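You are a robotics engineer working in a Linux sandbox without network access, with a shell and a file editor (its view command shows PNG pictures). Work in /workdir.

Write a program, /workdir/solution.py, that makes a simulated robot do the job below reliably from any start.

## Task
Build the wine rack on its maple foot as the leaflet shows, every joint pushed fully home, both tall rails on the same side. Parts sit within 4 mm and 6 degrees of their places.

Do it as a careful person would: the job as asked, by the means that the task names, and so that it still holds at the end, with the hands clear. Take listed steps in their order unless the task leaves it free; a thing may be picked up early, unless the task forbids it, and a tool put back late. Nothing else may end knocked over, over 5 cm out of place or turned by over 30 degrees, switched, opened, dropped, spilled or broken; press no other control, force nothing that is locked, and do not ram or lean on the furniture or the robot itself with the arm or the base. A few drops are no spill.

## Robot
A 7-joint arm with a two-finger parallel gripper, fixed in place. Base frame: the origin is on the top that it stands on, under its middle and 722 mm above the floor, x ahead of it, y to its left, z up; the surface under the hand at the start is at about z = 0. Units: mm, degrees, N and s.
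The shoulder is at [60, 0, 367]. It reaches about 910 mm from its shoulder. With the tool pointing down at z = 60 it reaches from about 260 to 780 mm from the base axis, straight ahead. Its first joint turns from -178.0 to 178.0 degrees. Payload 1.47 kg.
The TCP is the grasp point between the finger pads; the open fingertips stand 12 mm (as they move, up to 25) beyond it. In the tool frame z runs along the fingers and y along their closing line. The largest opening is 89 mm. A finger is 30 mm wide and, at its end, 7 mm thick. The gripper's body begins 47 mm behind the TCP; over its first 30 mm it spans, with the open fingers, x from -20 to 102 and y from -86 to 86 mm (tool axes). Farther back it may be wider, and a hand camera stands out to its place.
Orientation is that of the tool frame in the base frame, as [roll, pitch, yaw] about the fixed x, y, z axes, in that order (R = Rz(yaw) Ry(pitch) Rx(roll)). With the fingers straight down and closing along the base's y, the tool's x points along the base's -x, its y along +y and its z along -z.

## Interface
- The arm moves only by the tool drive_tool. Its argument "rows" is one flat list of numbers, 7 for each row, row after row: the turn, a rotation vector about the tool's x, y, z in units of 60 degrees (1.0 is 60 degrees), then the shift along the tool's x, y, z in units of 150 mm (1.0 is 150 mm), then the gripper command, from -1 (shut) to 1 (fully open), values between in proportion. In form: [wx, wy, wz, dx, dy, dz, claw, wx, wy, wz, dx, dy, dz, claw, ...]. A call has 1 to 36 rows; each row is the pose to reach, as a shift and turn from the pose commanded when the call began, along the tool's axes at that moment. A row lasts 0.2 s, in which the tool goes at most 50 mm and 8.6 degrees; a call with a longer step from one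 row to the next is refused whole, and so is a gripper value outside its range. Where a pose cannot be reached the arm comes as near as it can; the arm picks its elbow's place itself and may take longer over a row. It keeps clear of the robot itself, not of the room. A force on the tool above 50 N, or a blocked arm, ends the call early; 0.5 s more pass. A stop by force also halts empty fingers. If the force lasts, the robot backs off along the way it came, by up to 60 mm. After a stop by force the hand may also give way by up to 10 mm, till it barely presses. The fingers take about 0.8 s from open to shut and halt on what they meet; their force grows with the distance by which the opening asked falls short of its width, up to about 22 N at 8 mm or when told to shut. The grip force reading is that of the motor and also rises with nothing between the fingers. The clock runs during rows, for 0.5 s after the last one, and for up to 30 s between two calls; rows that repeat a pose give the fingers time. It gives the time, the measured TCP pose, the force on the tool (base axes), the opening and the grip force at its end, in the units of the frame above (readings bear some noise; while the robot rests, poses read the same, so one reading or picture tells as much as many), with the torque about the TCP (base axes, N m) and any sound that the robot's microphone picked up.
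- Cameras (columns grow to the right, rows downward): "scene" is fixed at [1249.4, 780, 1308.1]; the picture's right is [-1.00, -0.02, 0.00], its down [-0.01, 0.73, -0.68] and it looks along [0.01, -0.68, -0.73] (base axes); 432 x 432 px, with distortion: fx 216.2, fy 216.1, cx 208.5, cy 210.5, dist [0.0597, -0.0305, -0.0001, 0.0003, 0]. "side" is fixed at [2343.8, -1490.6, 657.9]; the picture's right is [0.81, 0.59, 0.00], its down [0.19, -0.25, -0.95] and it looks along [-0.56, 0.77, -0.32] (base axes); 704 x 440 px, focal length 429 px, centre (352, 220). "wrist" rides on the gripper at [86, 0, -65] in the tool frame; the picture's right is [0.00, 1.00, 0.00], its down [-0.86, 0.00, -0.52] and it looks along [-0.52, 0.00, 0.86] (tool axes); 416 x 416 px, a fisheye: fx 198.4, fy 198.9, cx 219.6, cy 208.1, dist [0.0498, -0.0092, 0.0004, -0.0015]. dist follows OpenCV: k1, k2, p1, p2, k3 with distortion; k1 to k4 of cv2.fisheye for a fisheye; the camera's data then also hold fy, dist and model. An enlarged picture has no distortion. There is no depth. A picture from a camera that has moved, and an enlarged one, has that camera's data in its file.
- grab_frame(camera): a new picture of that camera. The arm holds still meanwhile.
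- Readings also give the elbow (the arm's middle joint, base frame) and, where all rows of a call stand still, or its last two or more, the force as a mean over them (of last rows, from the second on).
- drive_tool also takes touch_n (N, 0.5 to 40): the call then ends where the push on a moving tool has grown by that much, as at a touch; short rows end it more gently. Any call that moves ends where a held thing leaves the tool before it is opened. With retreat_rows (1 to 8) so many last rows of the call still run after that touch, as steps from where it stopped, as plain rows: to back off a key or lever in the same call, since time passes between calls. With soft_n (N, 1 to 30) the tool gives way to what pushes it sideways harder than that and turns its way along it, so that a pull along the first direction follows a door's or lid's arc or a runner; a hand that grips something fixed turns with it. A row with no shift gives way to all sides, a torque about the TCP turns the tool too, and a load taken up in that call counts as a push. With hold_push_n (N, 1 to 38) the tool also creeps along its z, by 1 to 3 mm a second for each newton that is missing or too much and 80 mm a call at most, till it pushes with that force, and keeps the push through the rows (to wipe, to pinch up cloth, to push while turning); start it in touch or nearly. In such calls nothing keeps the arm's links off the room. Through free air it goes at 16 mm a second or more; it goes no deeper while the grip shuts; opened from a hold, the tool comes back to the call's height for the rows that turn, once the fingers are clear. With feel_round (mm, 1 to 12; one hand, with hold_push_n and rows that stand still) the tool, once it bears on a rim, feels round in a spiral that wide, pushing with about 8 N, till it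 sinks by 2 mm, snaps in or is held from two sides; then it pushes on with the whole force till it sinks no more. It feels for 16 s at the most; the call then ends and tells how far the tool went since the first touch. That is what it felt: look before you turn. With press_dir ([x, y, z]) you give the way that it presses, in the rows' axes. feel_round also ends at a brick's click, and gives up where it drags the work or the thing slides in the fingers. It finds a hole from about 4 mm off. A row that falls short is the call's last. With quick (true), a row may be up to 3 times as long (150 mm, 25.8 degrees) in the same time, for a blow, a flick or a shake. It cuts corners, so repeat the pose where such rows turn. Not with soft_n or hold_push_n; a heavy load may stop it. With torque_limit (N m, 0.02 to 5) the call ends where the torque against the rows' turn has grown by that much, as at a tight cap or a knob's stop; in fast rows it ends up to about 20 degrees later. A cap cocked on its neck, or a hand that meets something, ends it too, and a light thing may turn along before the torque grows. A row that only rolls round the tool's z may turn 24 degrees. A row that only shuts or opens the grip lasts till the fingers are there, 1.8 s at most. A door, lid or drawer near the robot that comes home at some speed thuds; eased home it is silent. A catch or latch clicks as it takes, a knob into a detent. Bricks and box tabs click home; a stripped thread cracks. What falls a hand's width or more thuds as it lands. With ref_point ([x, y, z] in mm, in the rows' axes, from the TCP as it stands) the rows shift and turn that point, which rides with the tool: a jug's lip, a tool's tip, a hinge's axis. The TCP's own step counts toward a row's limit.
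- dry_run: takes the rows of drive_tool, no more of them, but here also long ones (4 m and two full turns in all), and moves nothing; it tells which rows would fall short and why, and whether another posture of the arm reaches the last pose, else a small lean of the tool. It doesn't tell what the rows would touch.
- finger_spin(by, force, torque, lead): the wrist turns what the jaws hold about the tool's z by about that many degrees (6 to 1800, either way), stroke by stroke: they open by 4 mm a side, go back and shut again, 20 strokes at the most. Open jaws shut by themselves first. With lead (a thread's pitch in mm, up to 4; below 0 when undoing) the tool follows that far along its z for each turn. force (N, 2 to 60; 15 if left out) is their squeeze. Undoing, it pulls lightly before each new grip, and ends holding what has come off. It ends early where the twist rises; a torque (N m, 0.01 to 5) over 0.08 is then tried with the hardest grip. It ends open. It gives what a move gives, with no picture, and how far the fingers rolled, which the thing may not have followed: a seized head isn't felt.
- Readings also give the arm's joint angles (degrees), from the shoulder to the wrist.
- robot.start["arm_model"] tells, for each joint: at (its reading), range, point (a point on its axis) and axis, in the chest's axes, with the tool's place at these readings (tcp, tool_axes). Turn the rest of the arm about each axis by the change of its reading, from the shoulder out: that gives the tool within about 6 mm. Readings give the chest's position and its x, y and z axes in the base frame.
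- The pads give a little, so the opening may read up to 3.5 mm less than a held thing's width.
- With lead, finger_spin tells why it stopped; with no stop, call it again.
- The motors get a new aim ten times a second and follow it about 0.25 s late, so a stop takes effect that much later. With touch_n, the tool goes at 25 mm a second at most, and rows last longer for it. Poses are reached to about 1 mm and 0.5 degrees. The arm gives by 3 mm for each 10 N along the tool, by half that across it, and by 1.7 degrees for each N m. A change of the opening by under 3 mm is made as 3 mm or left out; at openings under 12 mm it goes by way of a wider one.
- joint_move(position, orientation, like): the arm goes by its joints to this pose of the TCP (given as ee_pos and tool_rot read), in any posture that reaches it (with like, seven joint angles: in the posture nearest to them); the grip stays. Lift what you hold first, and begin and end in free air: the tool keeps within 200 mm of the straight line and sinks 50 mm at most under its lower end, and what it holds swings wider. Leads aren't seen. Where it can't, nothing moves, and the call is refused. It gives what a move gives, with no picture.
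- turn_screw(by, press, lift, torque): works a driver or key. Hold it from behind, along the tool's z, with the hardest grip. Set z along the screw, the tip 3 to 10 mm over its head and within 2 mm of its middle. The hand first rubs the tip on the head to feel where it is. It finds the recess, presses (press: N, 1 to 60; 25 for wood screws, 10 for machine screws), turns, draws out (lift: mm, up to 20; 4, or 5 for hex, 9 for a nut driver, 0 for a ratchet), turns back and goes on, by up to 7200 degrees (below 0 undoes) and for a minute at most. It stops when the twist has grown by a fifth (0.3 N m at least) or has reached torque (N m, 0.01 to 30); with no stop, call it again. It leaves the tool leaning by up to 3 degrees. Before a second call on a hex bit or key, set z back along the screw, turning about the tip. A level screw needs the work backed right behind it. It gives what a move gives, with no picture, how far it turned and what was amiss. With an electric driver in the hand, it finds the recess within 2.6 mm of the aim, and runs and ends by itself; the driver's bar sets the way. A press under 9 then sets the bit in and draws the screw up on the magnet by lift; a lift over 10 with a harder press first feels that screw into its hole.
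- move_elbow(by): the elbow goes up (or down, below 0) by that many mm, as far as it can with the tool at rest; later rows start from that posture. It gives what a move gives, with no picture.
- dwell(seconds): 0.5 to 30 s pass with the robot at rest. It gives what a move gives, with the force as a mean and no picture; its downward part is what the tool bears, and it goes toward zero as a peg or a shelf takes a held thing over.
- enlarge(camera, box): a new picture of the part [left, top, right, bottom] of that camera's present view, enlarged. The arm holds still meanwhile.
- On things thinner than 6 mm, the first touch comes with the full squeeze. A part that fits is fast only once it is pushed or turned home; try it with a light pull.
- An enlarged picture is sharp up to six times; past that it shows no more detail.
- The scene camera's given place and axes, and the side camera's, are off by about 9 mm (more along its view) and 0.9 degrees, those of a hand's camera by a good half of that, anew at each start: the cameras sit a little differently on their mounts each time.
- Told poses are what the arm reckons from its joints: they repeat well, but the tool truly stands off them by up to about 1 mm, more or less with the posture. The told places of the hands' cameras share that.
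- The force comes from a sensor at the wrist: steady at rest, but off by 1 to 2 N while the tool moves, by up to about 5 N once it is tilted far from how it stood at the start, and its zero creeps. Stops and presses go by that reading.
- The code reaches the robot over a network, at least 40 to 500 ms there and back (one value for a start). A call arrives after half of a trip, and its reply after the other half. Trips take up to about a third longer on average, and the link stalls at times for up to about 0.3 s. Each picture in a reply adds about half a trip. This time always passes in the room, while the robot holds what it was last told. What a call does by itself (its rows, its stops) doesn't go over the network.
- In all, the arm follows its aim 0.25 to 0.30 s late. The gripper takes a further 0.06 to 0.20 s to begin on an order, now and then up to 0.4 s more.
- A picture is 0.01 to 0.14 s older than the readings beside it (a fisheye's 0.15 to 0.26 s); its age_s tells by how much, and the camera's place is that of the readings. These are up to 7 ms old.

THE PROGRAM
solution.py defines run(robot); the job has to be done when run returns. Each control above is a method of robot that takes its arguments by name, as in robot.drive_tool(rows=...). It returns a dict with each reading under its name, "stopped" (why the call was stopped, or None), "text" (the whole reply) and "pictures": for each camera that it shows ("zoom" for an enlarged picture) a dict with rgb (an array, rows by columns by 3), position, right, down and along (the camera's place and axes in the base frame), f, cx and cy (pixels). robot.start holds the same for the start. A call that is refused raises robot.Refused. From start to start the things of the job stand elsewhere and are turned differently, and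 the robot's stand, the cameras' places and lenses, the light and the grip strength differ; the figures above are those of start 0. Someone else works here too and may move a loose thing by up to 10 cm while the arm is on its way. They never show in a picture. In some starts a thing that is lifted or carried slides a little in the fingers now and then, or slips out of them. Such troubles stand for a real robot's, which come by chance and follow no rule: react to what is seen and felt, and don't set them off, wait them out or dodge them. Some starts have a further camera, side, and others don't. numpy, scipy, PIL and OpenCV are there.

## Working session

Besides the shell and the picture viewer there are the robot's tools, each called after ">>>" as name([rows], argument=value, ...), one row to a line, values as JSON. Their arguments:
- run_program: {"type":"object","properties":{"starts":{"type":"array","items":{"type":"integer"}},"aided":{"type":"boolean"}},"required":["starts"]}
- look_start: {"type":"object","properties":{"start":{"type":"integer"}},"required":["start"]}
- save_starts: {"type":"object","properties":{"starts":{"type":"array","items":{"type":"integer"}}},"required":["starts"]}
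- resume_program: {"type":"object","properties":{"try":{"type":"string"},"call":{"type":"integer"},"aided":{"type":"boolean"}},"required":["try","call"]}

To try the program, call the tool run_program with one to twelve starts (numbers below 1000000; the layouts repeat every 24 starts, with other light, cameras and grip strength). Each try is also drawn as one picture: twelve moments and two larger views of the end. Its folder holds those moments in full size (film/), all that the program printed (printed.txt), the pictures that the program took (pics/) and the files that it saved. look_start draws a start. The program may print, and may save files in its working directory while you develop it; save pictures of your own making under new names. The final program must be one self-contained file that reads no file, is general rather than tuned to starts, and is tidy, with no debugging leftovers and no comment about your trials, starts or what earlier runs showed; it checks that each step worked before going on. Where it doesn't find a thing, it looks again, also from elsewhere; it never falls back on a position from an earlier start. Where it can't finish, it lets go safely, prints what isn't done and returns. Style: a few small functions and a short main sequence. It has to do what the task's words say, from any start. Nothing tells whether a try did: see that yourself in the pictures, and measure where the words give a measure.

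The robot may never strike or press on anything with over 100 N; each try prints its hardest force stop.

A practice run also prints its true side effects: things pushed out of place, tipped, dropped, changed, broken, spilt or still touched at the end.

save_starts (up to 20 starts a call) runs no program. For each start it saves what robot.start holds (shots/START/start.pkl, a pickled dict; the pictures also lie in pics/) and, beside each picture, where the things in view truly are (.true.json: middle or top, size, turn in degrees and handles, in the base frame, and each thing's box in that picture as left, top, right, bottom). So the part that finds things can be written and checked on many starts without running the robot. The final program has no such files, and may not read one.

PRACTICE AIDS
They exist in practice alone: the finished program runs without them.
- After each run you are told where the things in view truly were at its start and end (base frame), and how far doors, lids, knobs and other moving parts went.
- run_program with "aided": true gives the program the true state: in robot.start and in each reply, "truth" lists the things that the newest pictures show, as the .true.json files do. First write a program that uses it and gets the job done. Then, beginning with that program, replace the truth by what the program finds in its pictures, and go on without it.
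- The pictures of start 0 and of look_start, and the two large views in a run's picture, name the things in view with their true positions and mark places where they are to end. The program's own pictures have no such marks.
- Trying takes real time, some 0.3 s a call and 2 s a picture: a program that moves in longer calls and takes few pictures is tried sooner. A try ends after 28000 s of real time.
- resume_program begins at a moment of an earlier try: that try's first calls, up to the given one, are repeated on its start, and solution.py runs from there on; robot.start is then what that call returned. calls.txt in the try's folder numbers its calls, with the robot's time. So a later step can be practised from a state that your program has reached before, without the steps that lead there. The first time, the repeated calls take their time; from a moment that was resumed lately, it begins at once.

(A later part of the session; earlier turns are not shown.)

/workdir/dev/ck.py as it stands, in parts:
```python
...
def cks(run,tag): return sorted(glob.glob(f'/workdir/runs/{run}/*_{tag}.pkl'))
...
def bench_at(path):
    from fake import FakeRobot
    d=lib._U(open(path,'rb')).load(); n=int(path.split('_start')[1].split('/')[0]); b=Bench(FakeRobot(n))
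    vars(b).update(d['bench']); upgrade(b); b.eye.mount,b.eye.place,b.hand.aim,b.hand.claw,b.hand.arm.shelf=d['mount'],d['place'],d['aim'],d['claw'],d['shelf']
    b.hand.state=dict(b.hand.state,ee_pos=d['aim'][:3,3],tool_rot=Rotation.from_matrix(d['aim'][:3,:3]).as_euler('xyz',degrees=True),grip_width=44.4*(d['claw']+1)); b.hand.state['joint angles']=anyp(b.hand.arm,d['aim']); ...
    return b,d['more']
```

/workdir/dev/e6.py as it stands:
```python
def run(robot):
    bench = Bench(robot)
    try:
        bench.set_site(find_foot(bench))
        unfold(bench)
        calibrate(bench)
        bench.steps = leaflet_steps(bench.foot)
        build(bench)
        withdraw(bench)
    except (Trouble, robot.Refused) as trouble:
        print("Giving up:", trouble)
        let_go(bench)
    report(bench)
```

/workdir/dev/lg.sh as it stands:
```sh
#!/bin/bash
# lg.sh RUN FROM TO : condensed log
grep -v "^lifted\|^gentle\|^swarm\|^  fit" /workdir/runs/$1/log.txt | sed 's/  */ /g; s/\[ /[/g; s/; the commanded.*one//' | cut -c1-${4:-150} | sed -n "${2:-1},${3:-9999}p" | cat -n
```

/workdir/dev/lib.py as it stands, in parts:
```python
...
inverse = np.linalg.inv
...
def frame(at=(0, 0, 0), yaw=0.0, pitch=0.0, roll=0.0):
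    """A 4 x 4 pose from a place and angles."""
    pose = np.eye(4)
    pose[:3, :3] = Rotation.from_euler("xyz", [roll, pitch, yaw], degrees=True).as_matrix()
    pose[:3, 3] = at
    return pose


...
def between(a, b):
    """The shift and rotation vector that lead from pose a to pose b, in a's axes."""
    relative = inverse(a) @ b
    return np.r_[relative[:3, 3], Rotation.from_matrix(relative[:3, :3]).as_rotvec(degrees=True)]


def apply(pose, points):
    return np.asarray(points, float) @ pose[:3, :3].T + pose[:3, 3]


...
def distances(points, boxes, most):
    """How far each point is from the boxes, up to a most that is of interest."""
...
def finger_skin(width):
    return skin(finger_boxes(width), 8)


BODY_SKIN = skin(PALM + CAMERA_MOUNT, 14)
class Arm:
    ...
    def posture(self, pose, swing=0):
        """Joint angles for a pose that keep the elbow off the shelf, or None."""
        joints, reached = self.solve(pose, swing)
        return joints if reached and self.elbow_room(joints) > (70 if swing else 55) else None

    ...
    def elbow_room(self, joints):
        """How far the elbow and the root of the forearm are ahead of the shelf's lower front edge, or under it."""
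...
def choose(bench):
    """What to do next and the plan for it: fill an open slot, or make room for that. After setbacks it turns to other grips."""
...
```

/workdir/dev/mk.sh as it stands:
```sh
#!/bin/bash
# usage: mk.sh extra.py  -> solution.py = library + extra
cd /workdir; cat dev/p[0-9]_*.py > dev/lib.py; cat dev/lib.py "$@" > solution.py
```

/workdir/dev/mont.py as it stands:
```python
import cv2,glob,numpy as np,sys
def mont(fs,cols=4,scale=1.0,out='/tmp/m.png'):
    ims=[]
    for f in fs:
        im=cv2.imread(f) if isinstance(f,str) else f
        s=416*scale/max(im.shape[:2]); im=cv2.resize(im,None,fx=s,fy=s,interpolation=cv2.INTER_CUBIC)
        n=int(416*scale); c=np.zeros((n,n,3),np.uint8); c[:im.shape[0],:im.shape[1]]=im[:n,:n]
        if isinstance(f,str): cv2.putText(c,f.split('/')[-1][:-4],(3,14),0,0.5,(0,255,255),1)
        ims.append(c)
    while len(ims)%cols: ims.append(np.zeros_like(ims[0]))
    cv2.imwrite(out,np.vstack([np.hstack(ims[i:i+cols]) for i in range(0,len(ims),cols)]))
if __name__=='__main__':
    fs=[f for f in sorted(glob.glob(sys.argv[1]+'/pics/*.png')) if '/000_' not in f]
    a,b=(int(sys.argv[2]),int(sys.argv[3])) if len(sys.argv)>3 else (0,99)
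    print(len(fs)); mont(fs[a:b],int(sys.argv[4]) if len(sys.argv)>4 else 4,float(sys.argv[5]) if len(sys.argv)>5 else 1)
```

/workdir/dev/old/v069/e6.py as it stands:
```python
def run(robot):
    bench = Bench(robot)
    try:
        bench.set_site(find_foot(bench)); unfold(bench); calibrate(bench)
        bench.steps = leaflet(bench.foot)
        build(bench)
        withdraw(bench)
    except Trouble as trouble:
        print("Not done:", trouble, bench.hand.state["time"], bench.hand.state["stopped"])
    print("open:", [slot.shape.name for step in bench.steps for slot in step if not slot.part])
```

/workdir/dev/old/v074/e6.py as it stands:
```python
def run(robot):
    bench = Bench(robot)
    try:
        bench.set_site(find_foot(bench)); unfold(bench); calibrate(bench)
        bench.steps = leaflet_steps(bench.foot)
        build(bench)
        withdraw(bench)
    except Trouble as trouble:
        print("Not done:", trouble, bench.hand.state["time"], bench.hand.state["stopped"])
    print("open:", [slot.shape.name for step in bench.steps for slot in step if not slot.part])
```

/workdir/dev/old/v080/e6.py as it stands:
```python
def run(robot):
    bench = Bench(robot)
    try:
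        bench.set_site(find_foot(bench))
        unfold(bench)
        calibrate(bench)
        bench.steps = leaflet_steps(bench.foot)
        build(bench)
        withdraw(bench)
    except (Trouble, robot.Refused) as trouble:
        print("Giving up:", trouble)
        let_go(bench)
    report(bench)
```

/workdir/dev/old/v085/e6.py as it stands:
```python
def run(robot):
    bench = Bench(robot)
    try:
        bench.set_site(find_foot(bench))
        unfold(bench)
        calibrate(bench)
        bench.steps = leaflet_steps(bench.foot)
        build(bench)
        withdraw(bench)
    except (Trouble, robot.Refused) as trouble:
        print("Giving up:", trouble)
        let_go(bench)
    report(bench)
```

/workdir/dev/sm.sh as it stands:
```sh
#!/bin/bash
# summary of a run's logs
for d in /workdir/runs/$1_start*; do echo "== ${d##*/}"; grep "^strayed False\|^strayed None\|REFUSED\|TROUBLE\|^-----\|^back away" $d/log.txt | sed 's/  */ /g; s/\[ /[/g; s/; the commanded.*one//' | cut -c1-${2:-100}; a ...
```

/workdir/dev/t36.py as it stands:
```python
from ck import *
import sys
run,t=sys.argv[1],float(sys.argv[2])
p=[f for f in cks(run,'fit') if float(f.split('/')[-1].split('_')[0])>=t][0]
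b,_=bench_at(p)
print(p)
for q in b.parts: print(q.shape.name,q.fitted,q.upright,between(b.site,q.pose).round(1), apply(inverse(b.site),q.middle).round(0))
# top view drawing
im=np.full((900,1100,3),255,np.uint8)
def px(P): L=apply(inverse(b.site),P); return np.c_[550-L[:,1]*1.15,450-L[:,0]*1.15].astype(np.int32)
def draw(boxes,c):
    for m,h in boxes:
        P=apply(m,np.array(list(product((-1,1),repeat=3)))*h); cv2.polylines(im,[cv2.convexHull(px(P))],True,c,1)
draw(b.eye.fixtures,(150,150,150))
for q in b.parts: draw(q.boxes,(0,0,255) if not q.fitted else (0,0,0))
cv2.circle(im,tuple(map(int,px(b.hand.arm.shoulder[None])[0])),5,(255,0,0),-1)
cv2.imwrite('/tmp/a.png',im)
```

```bash
cd /workdir; dev/mk.sh dev/e6.py; mkdir -p dev/old/v087; cp dev/p*.py dev/e6.py dev/old/v087/
```

```text
(no output)
```

>>> run_program(starts=[3006,3013,3022,3023,3024,3025,3026,3027,3028,3029,3031,3032])

```text
start 3006: the program ran to its end; ended at 827 s after 496 calls; force stops 0; side effects: none; picture: runs/087_start3006/film.png
truly, at the start (base frame, mm): tall notched rail middle [679.0, -148.0, 45.0], turned -135.0 degrees; low scalloped rail middle [718.0, -188.0, 35.0], turned -135.0 degrees; notched maple runner middle [406.0, 124.0, 25.0], turned 135.0 degrees; tall notched rail middle [758.0, -228.0, 45.0], turned -135.0 degrees; low scalloped rail middle [798.0, -267.0, 35.0], turned -135.0 degrees; notched maple runner middle [366.0, 164.0, 25.0], turned 135.0 degrees; turned walnut post middle [355.0, 324.0, 89.0], turned 135.0 degrees; red finial middle [439.0, 291.0, 27.0], turned 23.0 degrees; turned walnut post middle [305.0, 274.0, 89.0], turned 135.0 degrees; red finial middle [601.0, 86.0, 27.0], turned 148.0 degrees; turned walnut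 post middle [256.0, 225.0, 89.0], turned 135.0 degrees; red finial middle [246.0, 130.0, 27.0], turned -134.0 degrees; turned walnut post middle [206.0, 175.0, 89.0], turned 135.0 degrees; red finial middle [521.0, 168.0, 27.0], turned -113.0 degrees; wine rack leaflet middle [282.0, -248.0, 133.0], turned 117.0 degrees; maple rack foot middle [520.0, -32.0, 25.0], turned 135.0 degrees
truly, at the end (base frame, mm): tall notched rail middle [560.0, 12.0, 45.0], turned 135.0 degrees; low scalloped rail middle [476.0, -74.0, 35.0], turned 135.0 degrees; notched maple runner middle [611.0, -122.0, 146.0], turned 135.0 degrees; tall notched rail middle [560.0, 12.0, 166.0], turned -45.0 degrees; low scalloped rail middle [476.0, -74.0, 156.0], turned -45.0 degrees; notched maple runner middle [426.0, 60.0, 146.0], turned 135.0 degrees; turned walnut post middle [676.0, -56.0, 97.0], turned 90.0 degrees; red finial middle [545.0, -188.0, 174.0], turned 22.0 degrees; turned walnut post middle [491.0, 127.0, 97.0], turned 105.0 degrees; red finial middle [676.0, -56.0, 174.0], turned 163.0 degrees; turned walnut post middle [545.0, -189.0, 97.0], turned 81.0 degrees; red finial middle [361.0, -5.0, 174.0], turned 49.0 degrees; turned walnut post middle [360.0, -6.0, 97.0], turned 90.0 degrees; red finial middle [491.0, 127.0, 174.0], turned -82.0 degrees; maple rack foot middle [518.0, -31.0, 25.0], turned 135.0 degrees; wine rack parts board middle [541.0, -10.0, 15.0], turned 135.0 degrees
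The rack is built.

start 3013: the program ran to its end; ended at 920 s after 581 calls; force stops 0; side effects: none; picture: runs/087_start3013/film.png
truly, at the start (base frame, mm): tall notched rail middle [375.0, -585.0, 45.0], turned 180.0 degrees; low scalloped rail middle [375.0, -641.0, 35.0], turned 180.0 degrees; notched maple runner middle [375.0, -200.0, 25.0], turned 90.0 degrees; tall notched rail middle [375.0, -697.0, 45.0], turned 180.0 degrees; low scalloped rail middle [389.0, -767.0, 37.0], turned -9.0 degrees; notched maple runner middle [375.0, -143.0, 25.0], turned 90.0 degrees; turned walnut post middle [480.0, -22.0, 89.0], turned 90.0 degrees; red finial middle [295.0, -100.0, 27.0], turned 92.0 degrees; turned walnut post middle [410.0, -22.0, 89.0], turned 90.0 degrees; red finial middle [383.0, -65.0, 27.0], turned -59.0 degrees; turned walnut post middle [340.0, -22.0, 89.0], turned 90.0 degrees; red finial middle [185.0, 20.0, 12.0], turned -91.0 degrees; turned walnut post middle [270.0, -22.0, 89.0], turned 90.0 degrees; red finial middle [492.0, -252.0, 27.0], turned 5.0 degrees; maple rack foot middle [345.0, -390.0, 25.0], turned 90.0 degrees; wine rack parts board middle [375.0, -390.0, 15.0], turned 90.0 degrees
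truly, at the end (base frame, mm): tall notched rail middle [403.0, -389.0, 45.0], turned 90.0 degrees; low scalloped rail middle [284.0, -388.0, 35.0], turned 90.0 degrees; notched maple runner middle [344.0, -519.0, 146.0], turned 90.0 degrees; tall notched rail middle [404.0, -389.0, 166.0], turned -90.0 degrees; low scalloped rail middle [284.0, -389.0, 156.0], turned 90.0 degrees; notched maple runner middle [344.0, -259.0, 146.0], turned 90.0 degrees; turned walnut post middle [436.0, -519.0, 97.0], turned 31.0 degrees; red finial middle [250.0, -518.0, 174.0], turned 91.0 degrees; turned walnut post middle [437.0, -259.0, 97.0], turned 60.0 degrees; red finial middle [437.0, -259.0, 174.0], turned 2.0 degrees; turned walnut post middle [250.0, -518.0, 97.0], turned 12.0 degrees; red finial middle [251.0, -258.0, 174.0], turned 120.0 degrees; turned walnut post middle [251.0, -258.0, 97.0], turned 30.0 degrees; red finial middle [437.0, -518.0, 174.0], turned 6.0 degrees; maple rack foot middle [344.0, -388.0, 25.0], turned 90.0 degrees; wine rack parts board middle [374.0, -390.0, 15.0], turned 90.0 degrees
The rack is built.

start 3022: the program ran to its end; ended at 961 s after 540 calls; force stops 0; side effects: none; picture: runs/087_start3022/film.png
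truly, at the start (base frame, mm): tall notched rail middle [375.0, -585.0, 45.0], turned 180.0 degrees; low scalloped rail middle [375.0, -641.0, 35.0], turned 180.0 degrees; notched maple runner middle [375.0, -200.0, 25.0], turned 90.0 degrees; tall notched rail middle [375.0, -697.0, 45.0], turned 180.0 degrees; low scalloped rail middle [375.0, -753.0, 35.0], turned 180.0 degrees; notched maple runner middle [375.0, -143.0, 25.0], turned 90.0 degrees; turned walnut post middle [480.0, -22.0, 89.0], turned 90.0 degrees; red finial middle [216.0, -102.0, 27.0], turned 173.0 degrees; turned walnut post middle [410.0, -22.0, 89.0], turned 90.0 degrees; red finial middle [126.0, -198.0, 12.0], turned 105.0 degrees; turned walnut post middle [340.0, -22.0, 89.0], turned 90.0 degrees; red finial middle [506.0, -245.0, 27.0], turned 87.0 degrees; turned walnut post middle [270.0, -22.0, 89.0], turned 90.0 degrees; red finial middle [421.0, -82.0, 27.0], turned -22.0 degrees
truly, at the end (base frame, mm): tall notched rail middle [405.0, -389.0, 45.0], turned 90.0 degrees; low scalloped rail middle [284.0, -389.0, 35.0], turned 90.0 degrees; notched maple runner middle [345.0, -519.0, 146.0], turned 90.0 degrees; tall notched rail middle [405.0, -389.0, 166.0], turned -90.0 degrees; low scalloped rail middle [285.0, -389.0, 156.0], turned -90.0 degrees; notched maple runner middle [345.0, -259.0, 146.0], turned 90.0 degrees; turned walnut post middle [438.0, -519.0, 97.0], turned 31.0 degrees; red finial middle [253.0, -259.0, 174.0], turned -161.0 degrees; turned walnut post middle [438.0, -259.0, 97.0], turned 60.0 degrees; red finial middle [438.0, -519.0, 174.0], turned -120.0 degrees; turned walnut post middle [252.0, -519.0, 97.0], turned 13.0 degrees; red finial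 middle [438.0, -259.0, 174.0], turned 116.0 degrees; turned walnut post middle [252.0, -259.0, 97.0], turned 34.0 degrees; red finial middle [252.0, -519.0, 174.0], turned -23.0 degrees; maple rack foot middle [345.0, -389.0, 25.0], turned 90.0 degrees; wine rack parts board middle [375.0, -390.0, 15.0], turned 90.0 degrees
The rack is built.

start 3023: the program ran to its end; ended at 1030 s after 540 calls; force stops 0; side effects: none; picture: runs/087_start3023/film.png
truly, at the start (base frame, mm): tall notched rail middle [375.0, -535.0, 45.0], turned 180.0 degrees; low scalloped rail middle [375.0, -591.0, 35.0], turned 180.0 degrees; notched maple runner middle [375.0, -150.0, 25.0], turned 90.0 degrees; tall notched rail middle [375.0, -647.0, 45.0], turned 180.0 degrees; low scalloped rail middle [375.0, -703.0, 35.0], turned 180.0 degrees; notched maple runner middle [375.0, -93.0, 25.0], turned 90.0 degrees; turned walnut post middle [480.0, 28.0, 89.0], turned 90.0 degrees; red finial middle [507.0, -227.0, 27.0], turned -144.0 degrees; turned walnut post middle [410.0, 28.0, 89.0], turned 90.0 degrees; red finial middle [189.0, -173.0, 12.0], turned 81.0 degrees; turned walnut post middle [340.0, 28.0, 89.0], turned 90.0 degrees; red finial middle [456.0, -51.0, 27.0], turned -172.0 degrees; turned walnut post middle [270.0, 28.0, 89.0], turned 90.0 degrees; red finial middle [499.0, -23.0, 27.0], turned 48.0 degrees
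truly, at the end (base frame, mm): tall notched rail middle [405.0, -338.0, 45.0], turned 90.0 degrees; low scalloped rail middle [284.0, -338.0, 35.0], turned 90.0 degrees; notched maple runner middle [345.0, -468.0, 146.0], turned 90.0 degrees; tall notched rail middle [404.0, -338.0, 166.0], turned 90.0 degrees; low scalloped rail middle [284.0, -338.0, 156.0], turned -90.0 degrees; notched maple runner middle [344.0, -208.0, 146.0], turned 90.0 degrees; turned walnut post middle [438.0, -467.0, 97.0], turned 46.0 degrees; red finial middle [437.0, -208.0, 174.0], turned -142.0 degrees; turned walnut post middle [437.0, -208.0, 97.0], turned 59.0 degrees; red finial middle [438.0, -467.0, 174.0], turned 81.0 degrees; turned walnut post middle [252.0, -468.0, 97.0], turned 15.0 degrees; red finial middle [252.0, -468.0, 174.0], turned 175.0 degrees; turned walnut post middle [251.0, -208.0, 97.0], turned 32.0 degrees; red finial middle [251.0, -208.0, 174.0], turned -60.0 degrees; maple rack foot middle [344.0, -338.0, 25.0], turned 90.0 degrees; wine rack parts board middle [375.0, -340.0, 15.0], turned 90.0 degrees
The rack is built.

start 3024: the program ran to its end; ended at 787 s after 568 calls; force stops 0; side effects: none; picture: runs/087_start3024/film.png
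truly, at the start (base frame, mm): tall notched rail middle [375.0, -585.0, 45.0], turned 180.0 degrees; low scalloped rail middle [375.0, -641.0, 35.0], turned 180.0 degrees; notched maple runner middle [346.0, -203.0, 25.0], turned -91.0 degrees; tall notched rail middle [375.0, -697.0, 45.0], turned 180.0 degrees; low scalloped rail middle [375.0, -753.0, 35.0], turned 180.0 degrees; notched maple runner middle [375.0, -143.0, 25.0], turned 90.0 degrees; turned walnut post middle [480.0, -22.0, 89.0], turned 90.0 degrees; red finial middle [249.0, -63.0, 27.0], turned 15.0 degrees; turned walnut post middle [410.0, -22.0, 89.0], turned 90.0 degrees; red finial middle [526.0, -158.0, 27.0], turned -174.0 degrees; turned walnut post middle [340.0, -22.0, 89.0], turned 90.0 degrees; turned walnut post middle [270.0, -22.0, 89.0], turned 90.0 degrees; red finial middle [156.0, -116.0, 12.0], turned 25.0 degrees; wine rack leaflet middle [38.0, -415.0, 133.0], turned 107.0 degrees; maple rack foot middle [345.0, -390.0, 25.0], turned 90.0 degrees; wine rack parts board middle [375.0, -390.0, 15.0], turned 90.0 degrees
truly, at the end (base frame, mm): tall notched rail middle [406.0, -390.0, 45.0], turned 90.0 degrees; low scalloped rail middle [285.0, -390.0, 35.0], turned 90.0 degrees; notched maple runner middle [345.0, -520.0, 146.0], turned -90.0 degrees; tall notched rail middle [405.0, -390.0, 166.0], turned -90.0 degrees; low scalloped rail middle [285.0, -390.0, 156.0], turned -90.0 degrees; notched maple runner middle [346.0, -260.0, 146.0], turned 90.0 degrees; turned walnut post middle [438.0, -520.0, 97.0], turned 31.0 degrees; red finial middle [253.0, -519.0, 174.0], turned -45.0 degrees; turned walnut post middle [439.0, -260.0, 97.0], turned 59.0 degrees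; red finial middle [438.0, -520.0, 174.0], turned -174.0 degrees; turned walnut post middle [252.0, -519.0, 97.0], turned 32.0 degrees; red finial middle [439.0, -260.0, 174.0], turned 145.0 degrees; turned walnut post middle [253.0, -259.0, 97.0], turned 30.0 degrees; red finial middle [253.0, -260.0, 174.0], turned 151.0 degrees; maple rack foot middle [345.0, -390.0, 25.0], turned 90.0 degrees; wine rack parts board middle [375.0, -390.0, 15.0], turned 90.0 degrees
Trying again: a finial is not in the fingers
The rack is built.

start 3025: the program ran to its end; ended at 721 s after 497 calls; force stops 0; side effects: none; picture: runs/087_start3025/film.png
truly, at the start (base frame, mm): tall notched rail middle [679.0, -148.0, 45.0], turned -135.0 degrees; low scalloped rail middle [755.0, -185.0, 35.0], turned -135.0 degrees; notched maple runner middle [587.0, 159.0, 25.0], turned -143.0 degrees; tall notched rail middle [758.0, -228.0, 45.0], turned -135.0 degrees; low scalloped rail middle [798.0, -267.0, 35.0], turned -135.0 degrees; notched maple runner middle [365.0, 99.0, 25.0], turned 125.0 degrees; turned walnut post middle [355.0, 324.0, 89.0], turned 135.0 degrees; red finial middle [440.0, 287.0, 27.0], turned 121.0 degrees; turned walnut post middle [305.0, 274.0, 89.0], turned 135.0 degrees; red finial middle [247.0, 153.0, 27.0], turned 56.0 degrees; turned walnut post middle [256.0, 225.0, 89.0], turned 135.0 degrees; red finial middle [300.0, 180.0, 27.0], turned 135.0 degrees; turned walnut post middle [206.0, 175.0, 89.0], turned 135.0 degrees; red finial middle [274.0, 105.0, 27.0], turned 53.0 degrees; wine rack leaflet middle [324.0, -303.0, 133.0], turned 129.0 degrees; maple rack foot middle [520.0, -32.0, 25.0], turned 135.0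 degrees
truly, at the end (base frame, mm): tall notched rail middle [561.0, 11.0, 45.0], turned 135.0 degrees; low scalloped rail middle [475.0, -73.0, 35.0], turned -45.0 degrees; notched maple runner middle [610.0, -123.0, 146.0], turned -45.0 degrees; tall notched rail middle [561.0, 11.0, 166.0], turned -45.0 degrees; low scalloped rail middle [476.0, -74.0, 156.0], turned -45.0 degrees; notched maple runner middle [427.0, 61.0, 146.0], turned 135.0 degrees; turned walnut post middle [676.0, -58.0, 97.0], turned 90.0 degrees; red finial middle [675.0, -57.0, 174.0], turned 121.0 degrees; turned walnut post middle [492.0, 127.0, 97.0], turned 105.0 degrees; red finial middle [361.0, -5.0, 174.0], turned -35.0 degrees; turned walnut post middle [544.0, -189.0, 97.0], turned 78.0 degrees; red finial middle [492.0, 126.0, 174.0], turned 137.0 degrees; turned walnut post middle [361.0, -4.0, 97.0], turned 90.0 degrees; red finial middle [544.0, -189.0, 174.0], turned 36.0 degrees; maple rack foot middle [518.0, -31.0, 25.0], turned 135.0 degrees; wine rack parts board middle [541.0, -11.0, 15.0], turned 135.0 degrees
The rack is built.

start 3026: the program ran to its end; ended at 769 s after 511 calls; force stops 0; side effects: none; picture: runs/087_start3026/film.png
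truly, at the start (base frame, mm): tall notched rail middle [375.0, -585.0, 45.0], turned 180.0 degrees; low scalloped rail middle [375.0, -641.0, 35.0], turned 180.0 degrees; notched maple runner middle [375.0, -200.0, 25.0], turned 90.0 degrees; tall notched rail middle [375.0, -697.0, 45.0], turned 180.0 degrees; low scalloped rail middle [375.0, -753.0, 35.0], turned 180.0 degrees; notched maple runner middle [375.0, -143.0, 25.0], turned 90.0 degrees; turned walnut post middle [480.0, -22.0, 89.0], turned 90.0 degrees; red finial middle [522.0, -10.0, 27.0], turned -174.0 degrees; turned walnut post middle [410.0, -22.0, 89.0], turned 90.0 degrees; red finial middle [239.0, -179.0, 27.0], turned 2.0 degrees; turned walnut post middle [340.0, -22.0, 89.0], turned 90.0 degrees; red finial middle [386.0, -71.0, 27.0], turned 140.0 degrees; turned walnut post middle [270.0, -22.0, 89.0], turned 90.0 degrees; red finial middle [281.0, 22.0, 15.0], turned -147.0 degrees; maple rack foot middle [345.0, -390.0, 25.0], turned 90.0 degrees; wine rack parts board middle [375.0, -390.0, 15.0], turned 90.0 degrees
truly, at the end (base frame, mm): tall notched rail middle [405.0, -389.0, 45.0], turned 90.0 degrees; low scalloped rail middle [285.0, -389.0, 35.0], turned 90.0 degrees; notched maple runner middle [346.0, -519.0, 146.0], turned 90.0 degrees; tall notched rail middle [405.0, -389.0, 166.0], turned -90.0 degrees; low scalloped rail middle [285.0, -390.0, 156.0], turned -90.0 degrees; notched maple runner middle [345.0, -260.0, 146.0], turned 90.0 degrees; turned walnut post middle [439.0, -519.0, 97.0], turned 31.0 degrees; red finial middle [252.0, -519.0, 174.0], turned 172.0 degrees; turned walnut post middle [438.0, -259.0, 97.0], turned 60.0 degrees; red finial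 middle [438.0, -259.0, 174.0], turned -17.0 degrees; turned walnut post middle [253.0, -520.0, 97.0], turned 13.0 degrees; red finial middle [439.0, -519.0, 174.0], turned 142.0 degrees; turned walnut post middle [252.0, -260.0, 97.0], turned 31.0 degrees; red finial middle [253.0, -260.0, 174.0], turned -87.0 degrees; maple rack foot middle [345.0, -389.0, 25.0], turned 90.0 degrees; wine rack parts board middle [375.0, -390.0, 15.0], turned 90.0 degrees
The rack is built.

start 3027: the program ran to its end; ended at 710 s after 507 calls; force stops 0; side effects: none; picture: runs/087_start3027/film.png
truly, at the start (base frame, mm): tall notched rail middle [679.0, -148.0, 45.0], turned -135.0 degrees; low scalloped rail middle [718.0, -188.0, 35.0], turned -135.0 degrees; notched maple runner middle [588.0, 147.0, 25.0], turned -145.0 degrees; tall notched rail middle [758.0, -228.0, 45.0], turned -135.0 degrees; low scalloped rail middle [798.0, -267.0, 35.0], turned -135.0 degrees; notched maple runner middle [366.0, 164.0, 25.0], turned 135.0 degrees; turned walnut post middle [355.0, 324.0, 89.0], turned 135.0 degrees; red finial middle [474.0, 184.0, 27.0], turned 138.0 degrees; turned walnut post middle [305.0, 274.0, 89.0], turned 135.0 degrees; red finial middle [376.0, 369.0, 27.0], turned 160.0 degrees; turned walnut post middle [256.0, 225.0, 89.0], turned 135.0 degrees; red finial middle [269.0, 53.0, 27.0], turned 178.0 degrees; turned walnut post middle [206.0, 175.0, 89.0], turned 135.0 degrees; red finial middle [259.0, 155.0, 27.0], turned -8.0 degrees; maple rack foot middle [520.0, -32.0, 25.0], turned 135.0 degrees; wine rack parts board middle [541.0, -11.0, 15.0], turned 135.0 degrees
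truly, at the end (base frame, mm): tall notched rail middle [561.0, 12.0, 45.0], turned 135.0 degrees; low scalloped rail middle [475.0, -73.0, 35.0], turned 135.0 degrees; notched maple runner middle [610.0, -123.0, 146.0], turned -45.0 degrees; tall notched rail middle [561.0, 11.0, 166.0], turned -45.0 degrees; low scalloped rail middle [476.0, -73.0, 156.0], turned -45.0 degrees; notched maple runner middle [427.0, 62.0, 146.0], turned 134.0 degrees; turned walnut post middle [676.0, -58.0, 97.0], turned 90.0 degrees; red finial middle [676.0, -57.0, 174.0], turned 111.0 degrees; turned walnut post middle [494.0, 127.0, 97.0], turned 103.0 degrees; red finial middle [494.0, 127.0, 174.0], turned 142.0 degrees; turned walnut post middle [543.0, -188.0, 97.0], turned 77.0 degrees; red finial middle [543.0, -189.0, 174.0], turned 165.0 degrees; turned walnut post middle [361.0, -3.0, 97.0], turned 90.0 degrees; red finial middle [361.0, -2.0, 174.0], turned -24.0 degrees; maple rack foot middle [518.0, -31.0, 25.0], turned 135.0 degrees; wine rack parts board middle [541.0, -11.0, 15.0], turned 135.0 degrees
The rack is built.

start 3028: the program ran to its end; ended at 857 s after 500 calls; force stops 0; side effects: none; picture: runs/087_start3028/film.png
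truly, at the start (base frame, mm): tall notched rail middle [375.0, -585.0, 45.0], turned 180.0 degrees; low scalloped rail middle [375.0, -641.0, 35.0], turned 180.0 degrees; notched maple runner middle [375.0, -200.0, 25.0], turned 90.0 degrees; tall notched rail middle [375.0, -697.0, 45.0], turned 180.0 degrees; low scalloped rail middle [375.0, -753.0, 35.0], turned 180.0 degrees; notched maple runner middle [375.0, -143.0, 25.0], turned 90.0 degrees; turned walnut post middle [480.0, -22.0, 89.0], turned 90.0 degrees; red finial middle [496.0, -352.0, 27.0], turned -47.0 degrees; turned walnut post middle [410.0, -22.0, 89.0], turned 90.0 degrees; red finial middle [547.0, -11.0, 15.0], turned 22.0 degrees; turned walnut post middle [340.0, -22.0, 89.0], turned 90.0 degrees; red finial middle [518.0, -171.0, 27.0], turned -25.0 degrees; turned walnut post middle [270.0, -22.0, 89.0], turned 90.0 degrees; red finial middle [220.0, -142.0, 27.0], turned 41.0 degrees; wine rack leaflet middle [4.0, -347.0, 133.0], turned 78.0 degrees; maple rack foot middle [345.0, -390.0, 25.0], turned 90.0 degrees
truly, at the end (base frame, mm): tall notched rail middle [403.0, -389.0, 45.0], turned 90.0 degrees; low scalloped rail middle [283.0, -389.0, 35.0], turned 90.0 degrees; notched maple runner middle [344.0, -519.0, 146.0], turned 90.0 degrees; tall notched rail middle [404.0, -389.0, 166.0], turned -90.0 degrees; low scalloped rail middle [284.0, -389.0, 156.0], turned -90.0 degrees; notched maple runner middle [344.0, -259.0, 146.0], turned 90.0 degrees; turned walnut post middle [437.0, -519.0, 97.0], turned 32.0 degrees; red finial middle [437.0, -519.0, 174.0], turned -17.0 degrees; turned walnut post middle [437.0, -259.0, 97.0], turned 59.0 degrees; red finial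 middle [251.0, -519.0, 174.0], turned 20.0 degrees; turned walnut post middle [251.0, -520.0, 97.0], turned 14.0 degrees; red finial middle [436.0, -259.0, 174.0], turned -34.0 degrees; turned walnut post middle [251.0, -259.0, 97.0], turned 32.0 degrees; red finial middle [251.0, -259.0, 174.0], turned 43.0 degrees; maple rack foot middle [343.0, -389.0, 25.0], turned 90.0 degrees; wine rack parts board middle [375.0, -390.0, 15.0], turned 90.0 degrees
The rack is built.

start 3029: the program ran to its end; ended at 716 s after 514 calls; force stops 0; side effects: none; picture: runs/087_start3029/film.png
truly, at the start (base frame, mm): tall notched rail middle [608.0, -78.0, 45.0], turned -135.0 degrees; low scalloped rail middle [648.0, -117.0, 35.0], turned -135.0 degrees; notched maple runner middle [336.0, 195.0, 25.0], turned 135.0 degrees; tall notched rail middle [687.0, -157.0, 45.0], turned -135.0 degrees; low scalloped rail middle [727.0, -196.0, 35.0], turned -135.0 degrees; notched maple runner middle [295.0, 235.0, 25.0], turned 135.0 degrees; turned walnut post middle [284.0, 395.0, 89.0], turned 135.0 degrees; red finial middle [505.0, 226.0, 27.0], turned 180.0 degrees; turned walnut post middle [235.0, 345.0, 89.0], turned 135.0 degrees; red finial middle [312.0, 430.0, 27.0], turned -68.0 degrees; turned walnut post middle [185.0, 296.0, 89.0], turned 135.0 degrees; red finial middle [457.0, 255.0, 27.0], turned -15.0 degrees; turned walnut post middle [136.0, 246.0, 89.0], turned 135.0 degrees; red finial middle [419.0, 337.0, 27.0], turned 86.0 degrees; maple rack foot middle [449.0, 39.0, 25.0], turned 135.0 degrees; wine rack leaflet middle [319.0, -264.0, 133.0], turned 118.0 degrees
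truly, at the end (base frame, mm): tall notched rail middle [491.0, 81.0, 45.0], turned 135.0 degrees; low scalloped rail middle [405.0, -3.0, 35.0], turned -45.0 degrees; notched maple runner middle [539.0, -53.0, 146.0], turned 135.0 degrees; tall notched rail middle [490.0, 81.0, 166.0], turned -45.0 degrees; low scalloped rail middle [405.0, -3.0, 156.0], turned -45.0 degrees; notched maple runner middle [356.0, 132.0, 146.0], turned 135.0 degrees; turned walnut post middle [605.0, 12.0, 97.0], turned 76.0 degrees; red finial middle [606.0, 12.0, 174.0], turned -179.0 degrees; turned walnut post middle [423.0, 197.0, 97.0], turned 107.0 degrees; red finial middle [290.0, 67.0, 174.0], turned 149.0 degrees; turned walnut post middle [473.0, -119.0, 97.0], turned 59.0 degrees; red finial middle [422.0, 197.0, 174.0], turned 1.0 degrees; turned walnut post middle [290.0, 66.0, 97.0], turned 76.0 degrees; red finial middle [473.0, -118.0, 174.0], turned 55.0 degrees; maple rack foot middle [448.0, 39.0, 25.0], turned 135.0 degrees; wine rack parts board middle [470.0, 60.0, 15.0], turned 135.0 degrees
The rack is built.

start 3031: the program ran to its end; ended at 781 s after 523 calls; force stops 0; side effects: none; picture: runs/087_start3031/film.png
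truly, at the start (base frame, mm): tall notched rail middle [679.0, -148.0, 45.0], turned -135.0 degrees; low scalloped rail middle [718.0, -188.0, 35.0], turned -135.0 degrees; notched maple runner middle [406.0, 124.0, 25.0], turned 135.0 degrees; tall notched rail middle [758.0, -228.0, 45.0], turned -135.0 degrees; low scalloped rail middle [798.0, -267.0, 35.0], turned -135.0 degrees; notched maple runner middle [366.0, 164.0, 25.0], turned 135.0 degrees; turned walnut post middle [355.0, 324.0, 89.0], turned 135.0 degrees; red finial middle [541.0, 154.0, 27.0], turned -122.0 degrees; turned walnut post middle [305.0, 274.0, 89.0], turned 135.0 degrees; red finial middle [305.0, -20.0, 15.0], turned 134.0 degrees; turned walnut post middle [256.0, 225.0, 89.0], turned 135.0 degrees; red finial middle [385.0, 292.0, 27.0], turned -176.0 degrees; turned walnut post middle [206.0, 175.0, 89.0], turned 135.0 degrees; red finial middle [255.0, 58.0, 27.0], turned -164.0 degrees; maple rack foot middle [520.0, -32.0, 25.0], turned 135.0 degrees; wine rack leaflet middle [278.0, -240.0, 133.0], turned 133.0 degrees
truly, at the end (base frame, mm): tall notched rail middle [560.0, 11.0, 45.0], turned 135.0 degrees; low scalloped rail middle [475.0, -74.0, 35.0], turned 135.0 degrees; notched maple runner middle [610.0, -124.0, 146.0], turned 135.0 degrees; tall notched rail middle [560.0, 11.0, 166.0], turned -45.0 degrees; low scalloped rail middle [475.0, -74.0, 156.0], turned -45.0 degrees; notched maple runner middle [426.0, 60.0, 146.0], turned 135.0 degrees; turned walnut post middle [675.0, -58.0, 97.0], turned 90.0 degrees; red finial middle [676.0, -58.0, 174.0], turned -92.0 degrees; turned walnut post middle [492.0, 126.0, 97.0], turned 104.0 degrees; red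 finial middle [492.0, 126.0, 174.0], turned -180.0 degrees; turned walnut post middle [544.0, -189.0, 97.0], turned 78.0 degrees; red finial middle [544.0, -189.0, 174.0], turned -117.0 degrees; turned walnut post middle [360.0, -5.0, 97.0], turned 90.0 degrees; red finial middle [360.0, -5.0, 174.0], turned -165.0 degrees; maple rack foot middle [517.0, -32.0, 25.0], turned 135.0 degrees; wine rack parts board middle [541.0, -11.0, 15.0], turned 135.0 degrees
The rack is built.

start 3032: the program ran to its end; ended at 1042 s after 691 calls; force stops 0; side effects: none; picture: runs/087_start3032/film.png
truly, at the start (base frame, mm): tall notched rail middle [375.0, -585.0, 45.0], turned 180.0 degrees; low scalloped rail middle [372.0, -670.0, 35.0], turned 0.0 degrees; notched maple runner middle [375.0, -200.0, 25.0], turned 90.0 degrees; tall notched rail middle [375.0, -697.0, 45.0], turned 180.0 degrees; low scalloped rail middle [375.0, -753.0, 35.0], turned 180.0 degrees; notched maple runner middle [446.0, -95.0, 25.0], turned -85.0 degrees; turned walnut post middle [480.0, -22.0, 89.0], turned 90.0 degrees; red finial middle [261.0, -97.0, 27.0], turned 147.0 degrees; turned walnut post middle [410.0, -22.0, 89.0], turned 90.0 degrees; red finial middle [515.0, -259.0, 27.0], turned -152.0 degrees; turned walnut post middle [340.0, -22.0, 89.0], turned 90.0 degrees; red finial middle [379.0, 43.0, 12.0], turned -28.0 degrees; turned walnut post middle [270.0, -22.0, 89.0], turned 90.0 degrees; red finial middle [203.0, -99.0, 15.0], turned 104.0 degrees; wine rack parts board middle [375.0, -390.0, 15.0], turned 90.0 degrees; maple rack foot middle [345.0, -390.0, 25.0], turned 90.0 degrees
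truly, at the end (base frame, mm): tall notched rail middle [404.0, -389.0, 45.0], turned 90.0 degrees; low scalloped rail middle [284.0, -389.0, 35.0], turned -90.0 degrees; notched maple runner middle [344.0, -519.0, 146.0], turned 90.0 degrees; tall notched rail middle [404.0, -389.0, 166.0], turned 90.0 degrees; low scalloped rail middle [284.0, -389.0, 156.0], turned -90.0 degrees; notched maple runner middle [345.0, -259.0, 146.0], turned -90.0 degrees; turned walnut post middle [437.0, -519.0, 97.0], turned 41.0 degrees; red finial middle [251.0, -260.0, 174.0], turned -46.0 degrees; turned walnut post middle [438.0, -259.0, 97.0], turned 59.0 degrees; red finial middle [437.0, -519.0, 174.0], turned 62.0 degrees; turned walnut post middle [251.0, -519.0, 97.0], turned 11.0 degrees; red finial middle [438.0, -259.0, 174.0], turned -178.0 degrees; turned walnut post middle [251.0, -259.0, 97.0], turned 30.0 degrees; red finial middle [251.0, -519.0, 174.0], turned 76.0 degrees; maple rack foot middle [344.0, -389.0, 25.0], turned 90.0 degrees; wine rack parts board middle [375.0, -390.0, 15.0], turned 90.0 degrees
Trying again: the arm was stopped on its way: stopped in row 10: the held thing left the tool; the commanded pose is now the measured one
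Trying again: the arm was stopped on its way: the held thing left the tool; the commanded pose is now the measured one
Trying again: a finial is not where it was
The rack is built.
```

```bash
cd /workdir; dev/sm.sh 087 90; echo; cat runs/087_start*/log.txt runs/085_start*/log.txt | awk '$1=="====="{k=$2} $1=="verify"{s=$0; gsub(/[][]/," ",s); split(s,a," "); if(a[8]<0.86) print k, a[2],a[3],a[4],a[8]}' | head -30
```

```text
== 087_start3006
strayed None [29. -2. 20. 124. 4. 70. -163.] [49. -2. 0. 124. 3. 70. -162.]
== 087_start3013
----- finial [-160. 411. -3.] False [-19.54 0.16 -14.38 141.23 11.41 89.93] 46 55 -42 46 5
finial down 12.36;== 087_start3022
----- finial [-219. 192. 0.] False [-19.39 1.24 -20.16 -72.89 18.94 -157.02] 40 55 -28 34 
== 087_start3023
----- finial [-155. 168. 0.] False [-19.15 -0.24 -15.65 131.17 18.43 92.24] 49 35 0 49 55 
low down 21.42;low down 24.71;low down 12.0;low pushed 12.0;== 087_start3024
TROUBLE 537.1 [50. 231. 82.] a finial is not in the fingers
----- finial [-189. 274. -1.] False [-19.72 -1.57 -16.54 -41.58 56.59 -24.03] 52 55 0 52 5
== 087_start3025
== 087_start3026
finial down 12.72;finial down 11.62;== 087_start3027
finial down 12.59;== 087_start3028
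== 087_start3029
finial down 12.31;== 087_start3031
----- finial [-144. 160. 3.] True [-3.31 5.73 -31.15 -10.47 -18.13 -59.37] 34 35 0 28 55 0
== 087_start3032
----- tall rail [31. -306. 33.] True [-44.81 -0. -73.33 0. 32. -0. ] 22 55 0 28 55 0 162.7
TROUBLE 602.9 [98. 221. 193.] the arm was stopped on its way: stopped in row 10: the held 
TROUBLE 779.3 [-94. 194. 218.] the arm was stopped on its way: the held thing left the too
----- finial [-163. 238. 1.] False [-18.76 0.08 -11.1 48.15 74.22 25.53] 52 35 0 52 55 0 8
TROUBLE 933.6 [119. 257. 87.] a finial is not where it was
finial down 13.0;
low 0.74 -0.31 -0.41 0.84
low -0.23 -0.61 0.68 0.85
low 0.12 -0.94 -0.15 0.84
low 0.77 -0.57 0.13 0.76
low -0.45 -0.64 0.55 0.85
low -0.1 -1.17 0.02 0.84
low 0.07 -0.56 0.1 0.79
low 0.37 -0.83 0.42 0.73
low 0.11 -0.88 -0.14 0.77
post -0.24 -0.05 0.8 0.84
low -0.5 -0.66 0.52 0.83
low 1.05 -1.26 0.34 0.76
low 0.34 -1.06 0.45 0.81
low 0.61 -0.28 0.16 0.85
low 0.1 -1.41 -0.05 0.76
low 0.08 -0.88 0.54 0.82
low 0. -1.01 0.11 0.79
tall 0.34 1.5 -0.43 0.52
tall -0.49 1.6 0.53 0.57
tall -0.13 1.41 0.12 0.57
tall -0.25 0.63 0.76 0.57
tall -0.16 0.94 0.28 0.59
```

```bash
cd /workdir; n=$(dev/lg.sh 087_start3023 | grep "down 21.42" | awk '{print $1}'); dev/lg.sh 087_start3023 $((n-9)) $((n+22)) 150; grep -c "^rests" runs/087_start*/log.txt | tr '\n' ' '; cat runs/08[057]_start*/log.txt | awk '$1=="rests"{printf "%.0f ", $2}' | tr ' ' '\n' | sort -n | uniq -c | tr '\n' ';'
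```

```text
     1	down 1.39 [0.18 -0.34 -1.39 -0.09 -0.02 -0.01] [0.1 0.1 0.5] 11.9 stopped in row 1: 
     2	pushed 1.39 [0.5 -0.1 0.1]
     3	verify [0.55 0. 0.59 0.01 0.01 0.17] 0.99 [0.99 0.89 0.75 0.71 0.68 0.82 0.36 0.37 0.83 0.3 0.3 0.38 0.35 0.29 0.39 0.4 0.27]
     4	===== low rail [31. -362. 22.] True [-3.73 -1.83 -39.52 -5.81 34.97 -1.83] 28 55 0 28 55 0 686.2
     5	inspect low rail [1.23 -0.17 -0.19 0.11 -0.01 -0.1 ] 0.9
     6	gripped 11.9 27.4 [0.5 1.3 1.2]
     7	in hand [-0.3 -0.21 0.11 0.04 -0.01 -0.01] 0.85 [-2.09 -0.21 2.3 0.05 0.2 0. ] 0.93 11.9
     8	support runner [0. 0. 0. -0. 0. 0.] 0.0
     9	support runner [-0.05 -0.23 -0.55 0. 0.01 0.01] 0.99
    10	down 21.42 [11.87 2.52 -17.84 12.09 0.19 8.3 ] [0.2 0.3 -1.4] 11.9 stopped in row 2: 
    11	in hand [-0.46 0.2 -0.26 0.03 -0. -0.17] 0.84 [-2.27 0.21 2.03 0.02 0.24 -0.16] 0.94 11.9
    12	support runner [0. 0. 0. -0. 0. 0.] 0.0
    13	support runner [0.11 -0.22 -0.11 -0. 0.01 0.02] 0.99
    14	down 24.71 [13.16 3.13 -20.94 11.63 -0.07 8.13] [0.4 0.3 -1.4] 11.9 stopped in row 2: 
    15	in hand [-0.2 0.13 -0.01 0.04 0.02 -0.09] 0.93 [-0.33 0.13 0.25 0.04 0.17 -0.08] 0.92 11.9
    16	support runner [-0.05 -0.14 0.01 0. 0. 0.01] 0.43
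    17	support runner [-0.41 -0.27 0. -0. 0.01 0.05] 0.99
    18	down 12.0 [5.53 1.25 -10.77 6.38 0.11 4.64] [-0.3 0.1 -1.2] 11.9 stopped in row 3: 
    19	pushed 12.0 [-0.1 -0.2 0.9]
    20	verify [-0.36 -0.32 0.58 -0.19 -0.03 0.38] 0.9 [0.9 0.89 0.36 0.26 0.32 0.71 0.47 0.52 0.41 0.34 0.3 0.3 0.26 0.28 0.47 0.5 0.37]
    21	===== finial [29. -234. 11.] False [-17.23 0. -22.53 0. 80. 0. ] 40 55 0 40 55 0 792.3
    22	inspect finial [-0.63 -0.07 -1.98 -0.04 0.32 -0.05] 0.95
    23	gripped 23.5 27.8 [0. 0.1 -0.1]
    24	strayed True [-41. 74. -22. 43. -14. 81. 51.] [-49. 73. -2. 42. -33. 84. 57.]
    25	in hand [-0.11 -0.08 -0.43 0.01 -0.01 0. ] 0.98 [-0.1 -0.11 1.14 0.02 -4.84 0. ] 0.98 23.5
    26	support runner [0.88 1. -0.28 -0. 0. 0.38] 0.97
    27	down -1.39 [-1.34 -0.46 0.39 -0.1 0.01 0.08] [0.2 -3.3 4.2] 23.5 None
    28	pushed -1.49 [0.8 -4.6 3. ]
    29	verify [0.05 -0.18 -0.44 -0.07 -0.18 0. ] 0.95 [0.95 0.52 0.21 0.22 0.17]
    30	===== finial [162. 113. 16.] True [-0.4 -0.11 -29.73 1.31 -9.94 14.96] 40 55 0 28 55 0 849.1
    31	inspect finial [-0.79 0.17 -1.02 0.01 0.07 -0. ] 0.95
    32	gripped 23.5 27.5 [-0.2 -0.1 -0.4]
runs/087_start3006/log.txt:4 runs/087_start3013/log.txt:4 runs/087_start3022/log.txt:4 runs/087_start3023/log.txt:3 runs/087_start3024/log.txt:4 runs/087_start3025/log.txt:4 runs/087_start3026/log.txt:4 runs/087_start3027/log.txt:4 runs/087_start3028/log.txt:4 runs/087_start3029/log.txt:4 runs/087_start3031/log.txt:4 runs/087_start3032/log.txt:4       4 -11;      1 -10;      5 -3;     36 -2;     82 -1;      4 -0;      1 3;      1 6;
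```

```bash
cd /workdir/dev; export OMP_NUM_THREADS=1 OPENBLAS_NUM_THREADS=1; ls ../runs/087_start3023/*measure.pkl | sed -n 10,12p; awk '$2>712 && $2<745' ../runs/087_start3023/calls.txt | tr '\n' ';'; python -W ignore t36.py 087_start3023 686 | grep -v "True True"; cat > t55.py <<'EOF'
from ck import *
b,_=bench_at(cks('087_start3023','fit')[[float(f.split('/')[-1].split('_')[0])>=686 for f in cks('087_start3023','fit')].index(True)])
action,(part,hold,taking,leaving)=choose(b)
goal=leaving.tool@inverse(hold.grip)
print(between(b.site,goal), between(b.site@frame(roll=180),leaving.tool))
for e in leaving.entry[:3]+leaving.entry[-2:]:
    tool=goal@e@hold.grip
    print('body',[(p.shape.name,round(distances(apply(tool,BODY_SKIN),p.boxes,40).min())) for p in b.parts if distances(apply(tool,BODY_SKIN),p.boxes,40).min()<40],'fing',[(p.shape.name,round(distances(apply(tool,finger_skin(12)),p.boxes,40).min())) for p in b.parts if p is not part and distances(apply(tool,finger_skin(12)),p.boxes,40).min()<40], b.hand.arm.posture(tool).round(), round(b.hand.arm.elbow_room(b.hand.arm.posture(tool))))
EOF
python -W ignore t55.py
```

```text
../runs/087_start3023/0726.4_measure.pkl
../runs/087_start3023/0740.7_measure.pkl
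../runs/087_start3023/0755.0_measure.pkl
372 712.6 s drive_tool;373 713.9 s drive_tool;374 715.7 s drive_tool;375 718.1 s joint_move;376 720.0 s joint_move;377 722.0 s joint_move;378 724.8 s joint_move;379 726.4 s dwell;380 726.9 s enlarge;381 727.6 s enlarge;382 728.5 s enlarge;383 729.2 s enlarge;384 732.2 s drive_tool;385 734.2 s drive_tool;386 735.8 s drive_tool;387 737.2 s drive_tool;388 739.2 s drive_tool;389 740.7 s dwell;390 741.3 s enlarge;391 742.1 s enlarge;392 742.9 s enlarge;393 743.7 s enlarge;/workdir/runs/087_start3023/0686.2_fit.pkl
low rail False True [  30.8 -362.5   -1.5   -0.     0.1    0. ] [  31. -362.   22.]
finial False True [162.  113.2   0.9   0.   -0.1   0.2] [162. 113.  16.]
finial False True [153.9 317.1   0.6   0.1   0.    0.2] [154. 317.  16.]
finial False True [110.9 288.8   0.2   0.    0.    0.2] [111. 289.  15.]
finial False False [  27.3 -219.1   10.8   64.    72.   -64.4] [  29. -234.   11.]
[-60.25   2.3  121.28   0.     0.    89.98] [ -60.25    1.43 -160.95   27.41   27.41  -86.92]
body [] fing [] [ -60.   28.    0.  101.    6.   89. -146.] 118
body [] fing [] [ -60.   30.    0.  102.    6.   86. -147.] 126
body [] fing [] [ -59.   31.    0.  100.    6.   86. -146.] 131
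body [] fing [] [ -64.   25.    0.  109.   15.   78. -161.] 100
body [] fing [] [ -65.   25.    0.  110.   15.   78. -162.] 100
```

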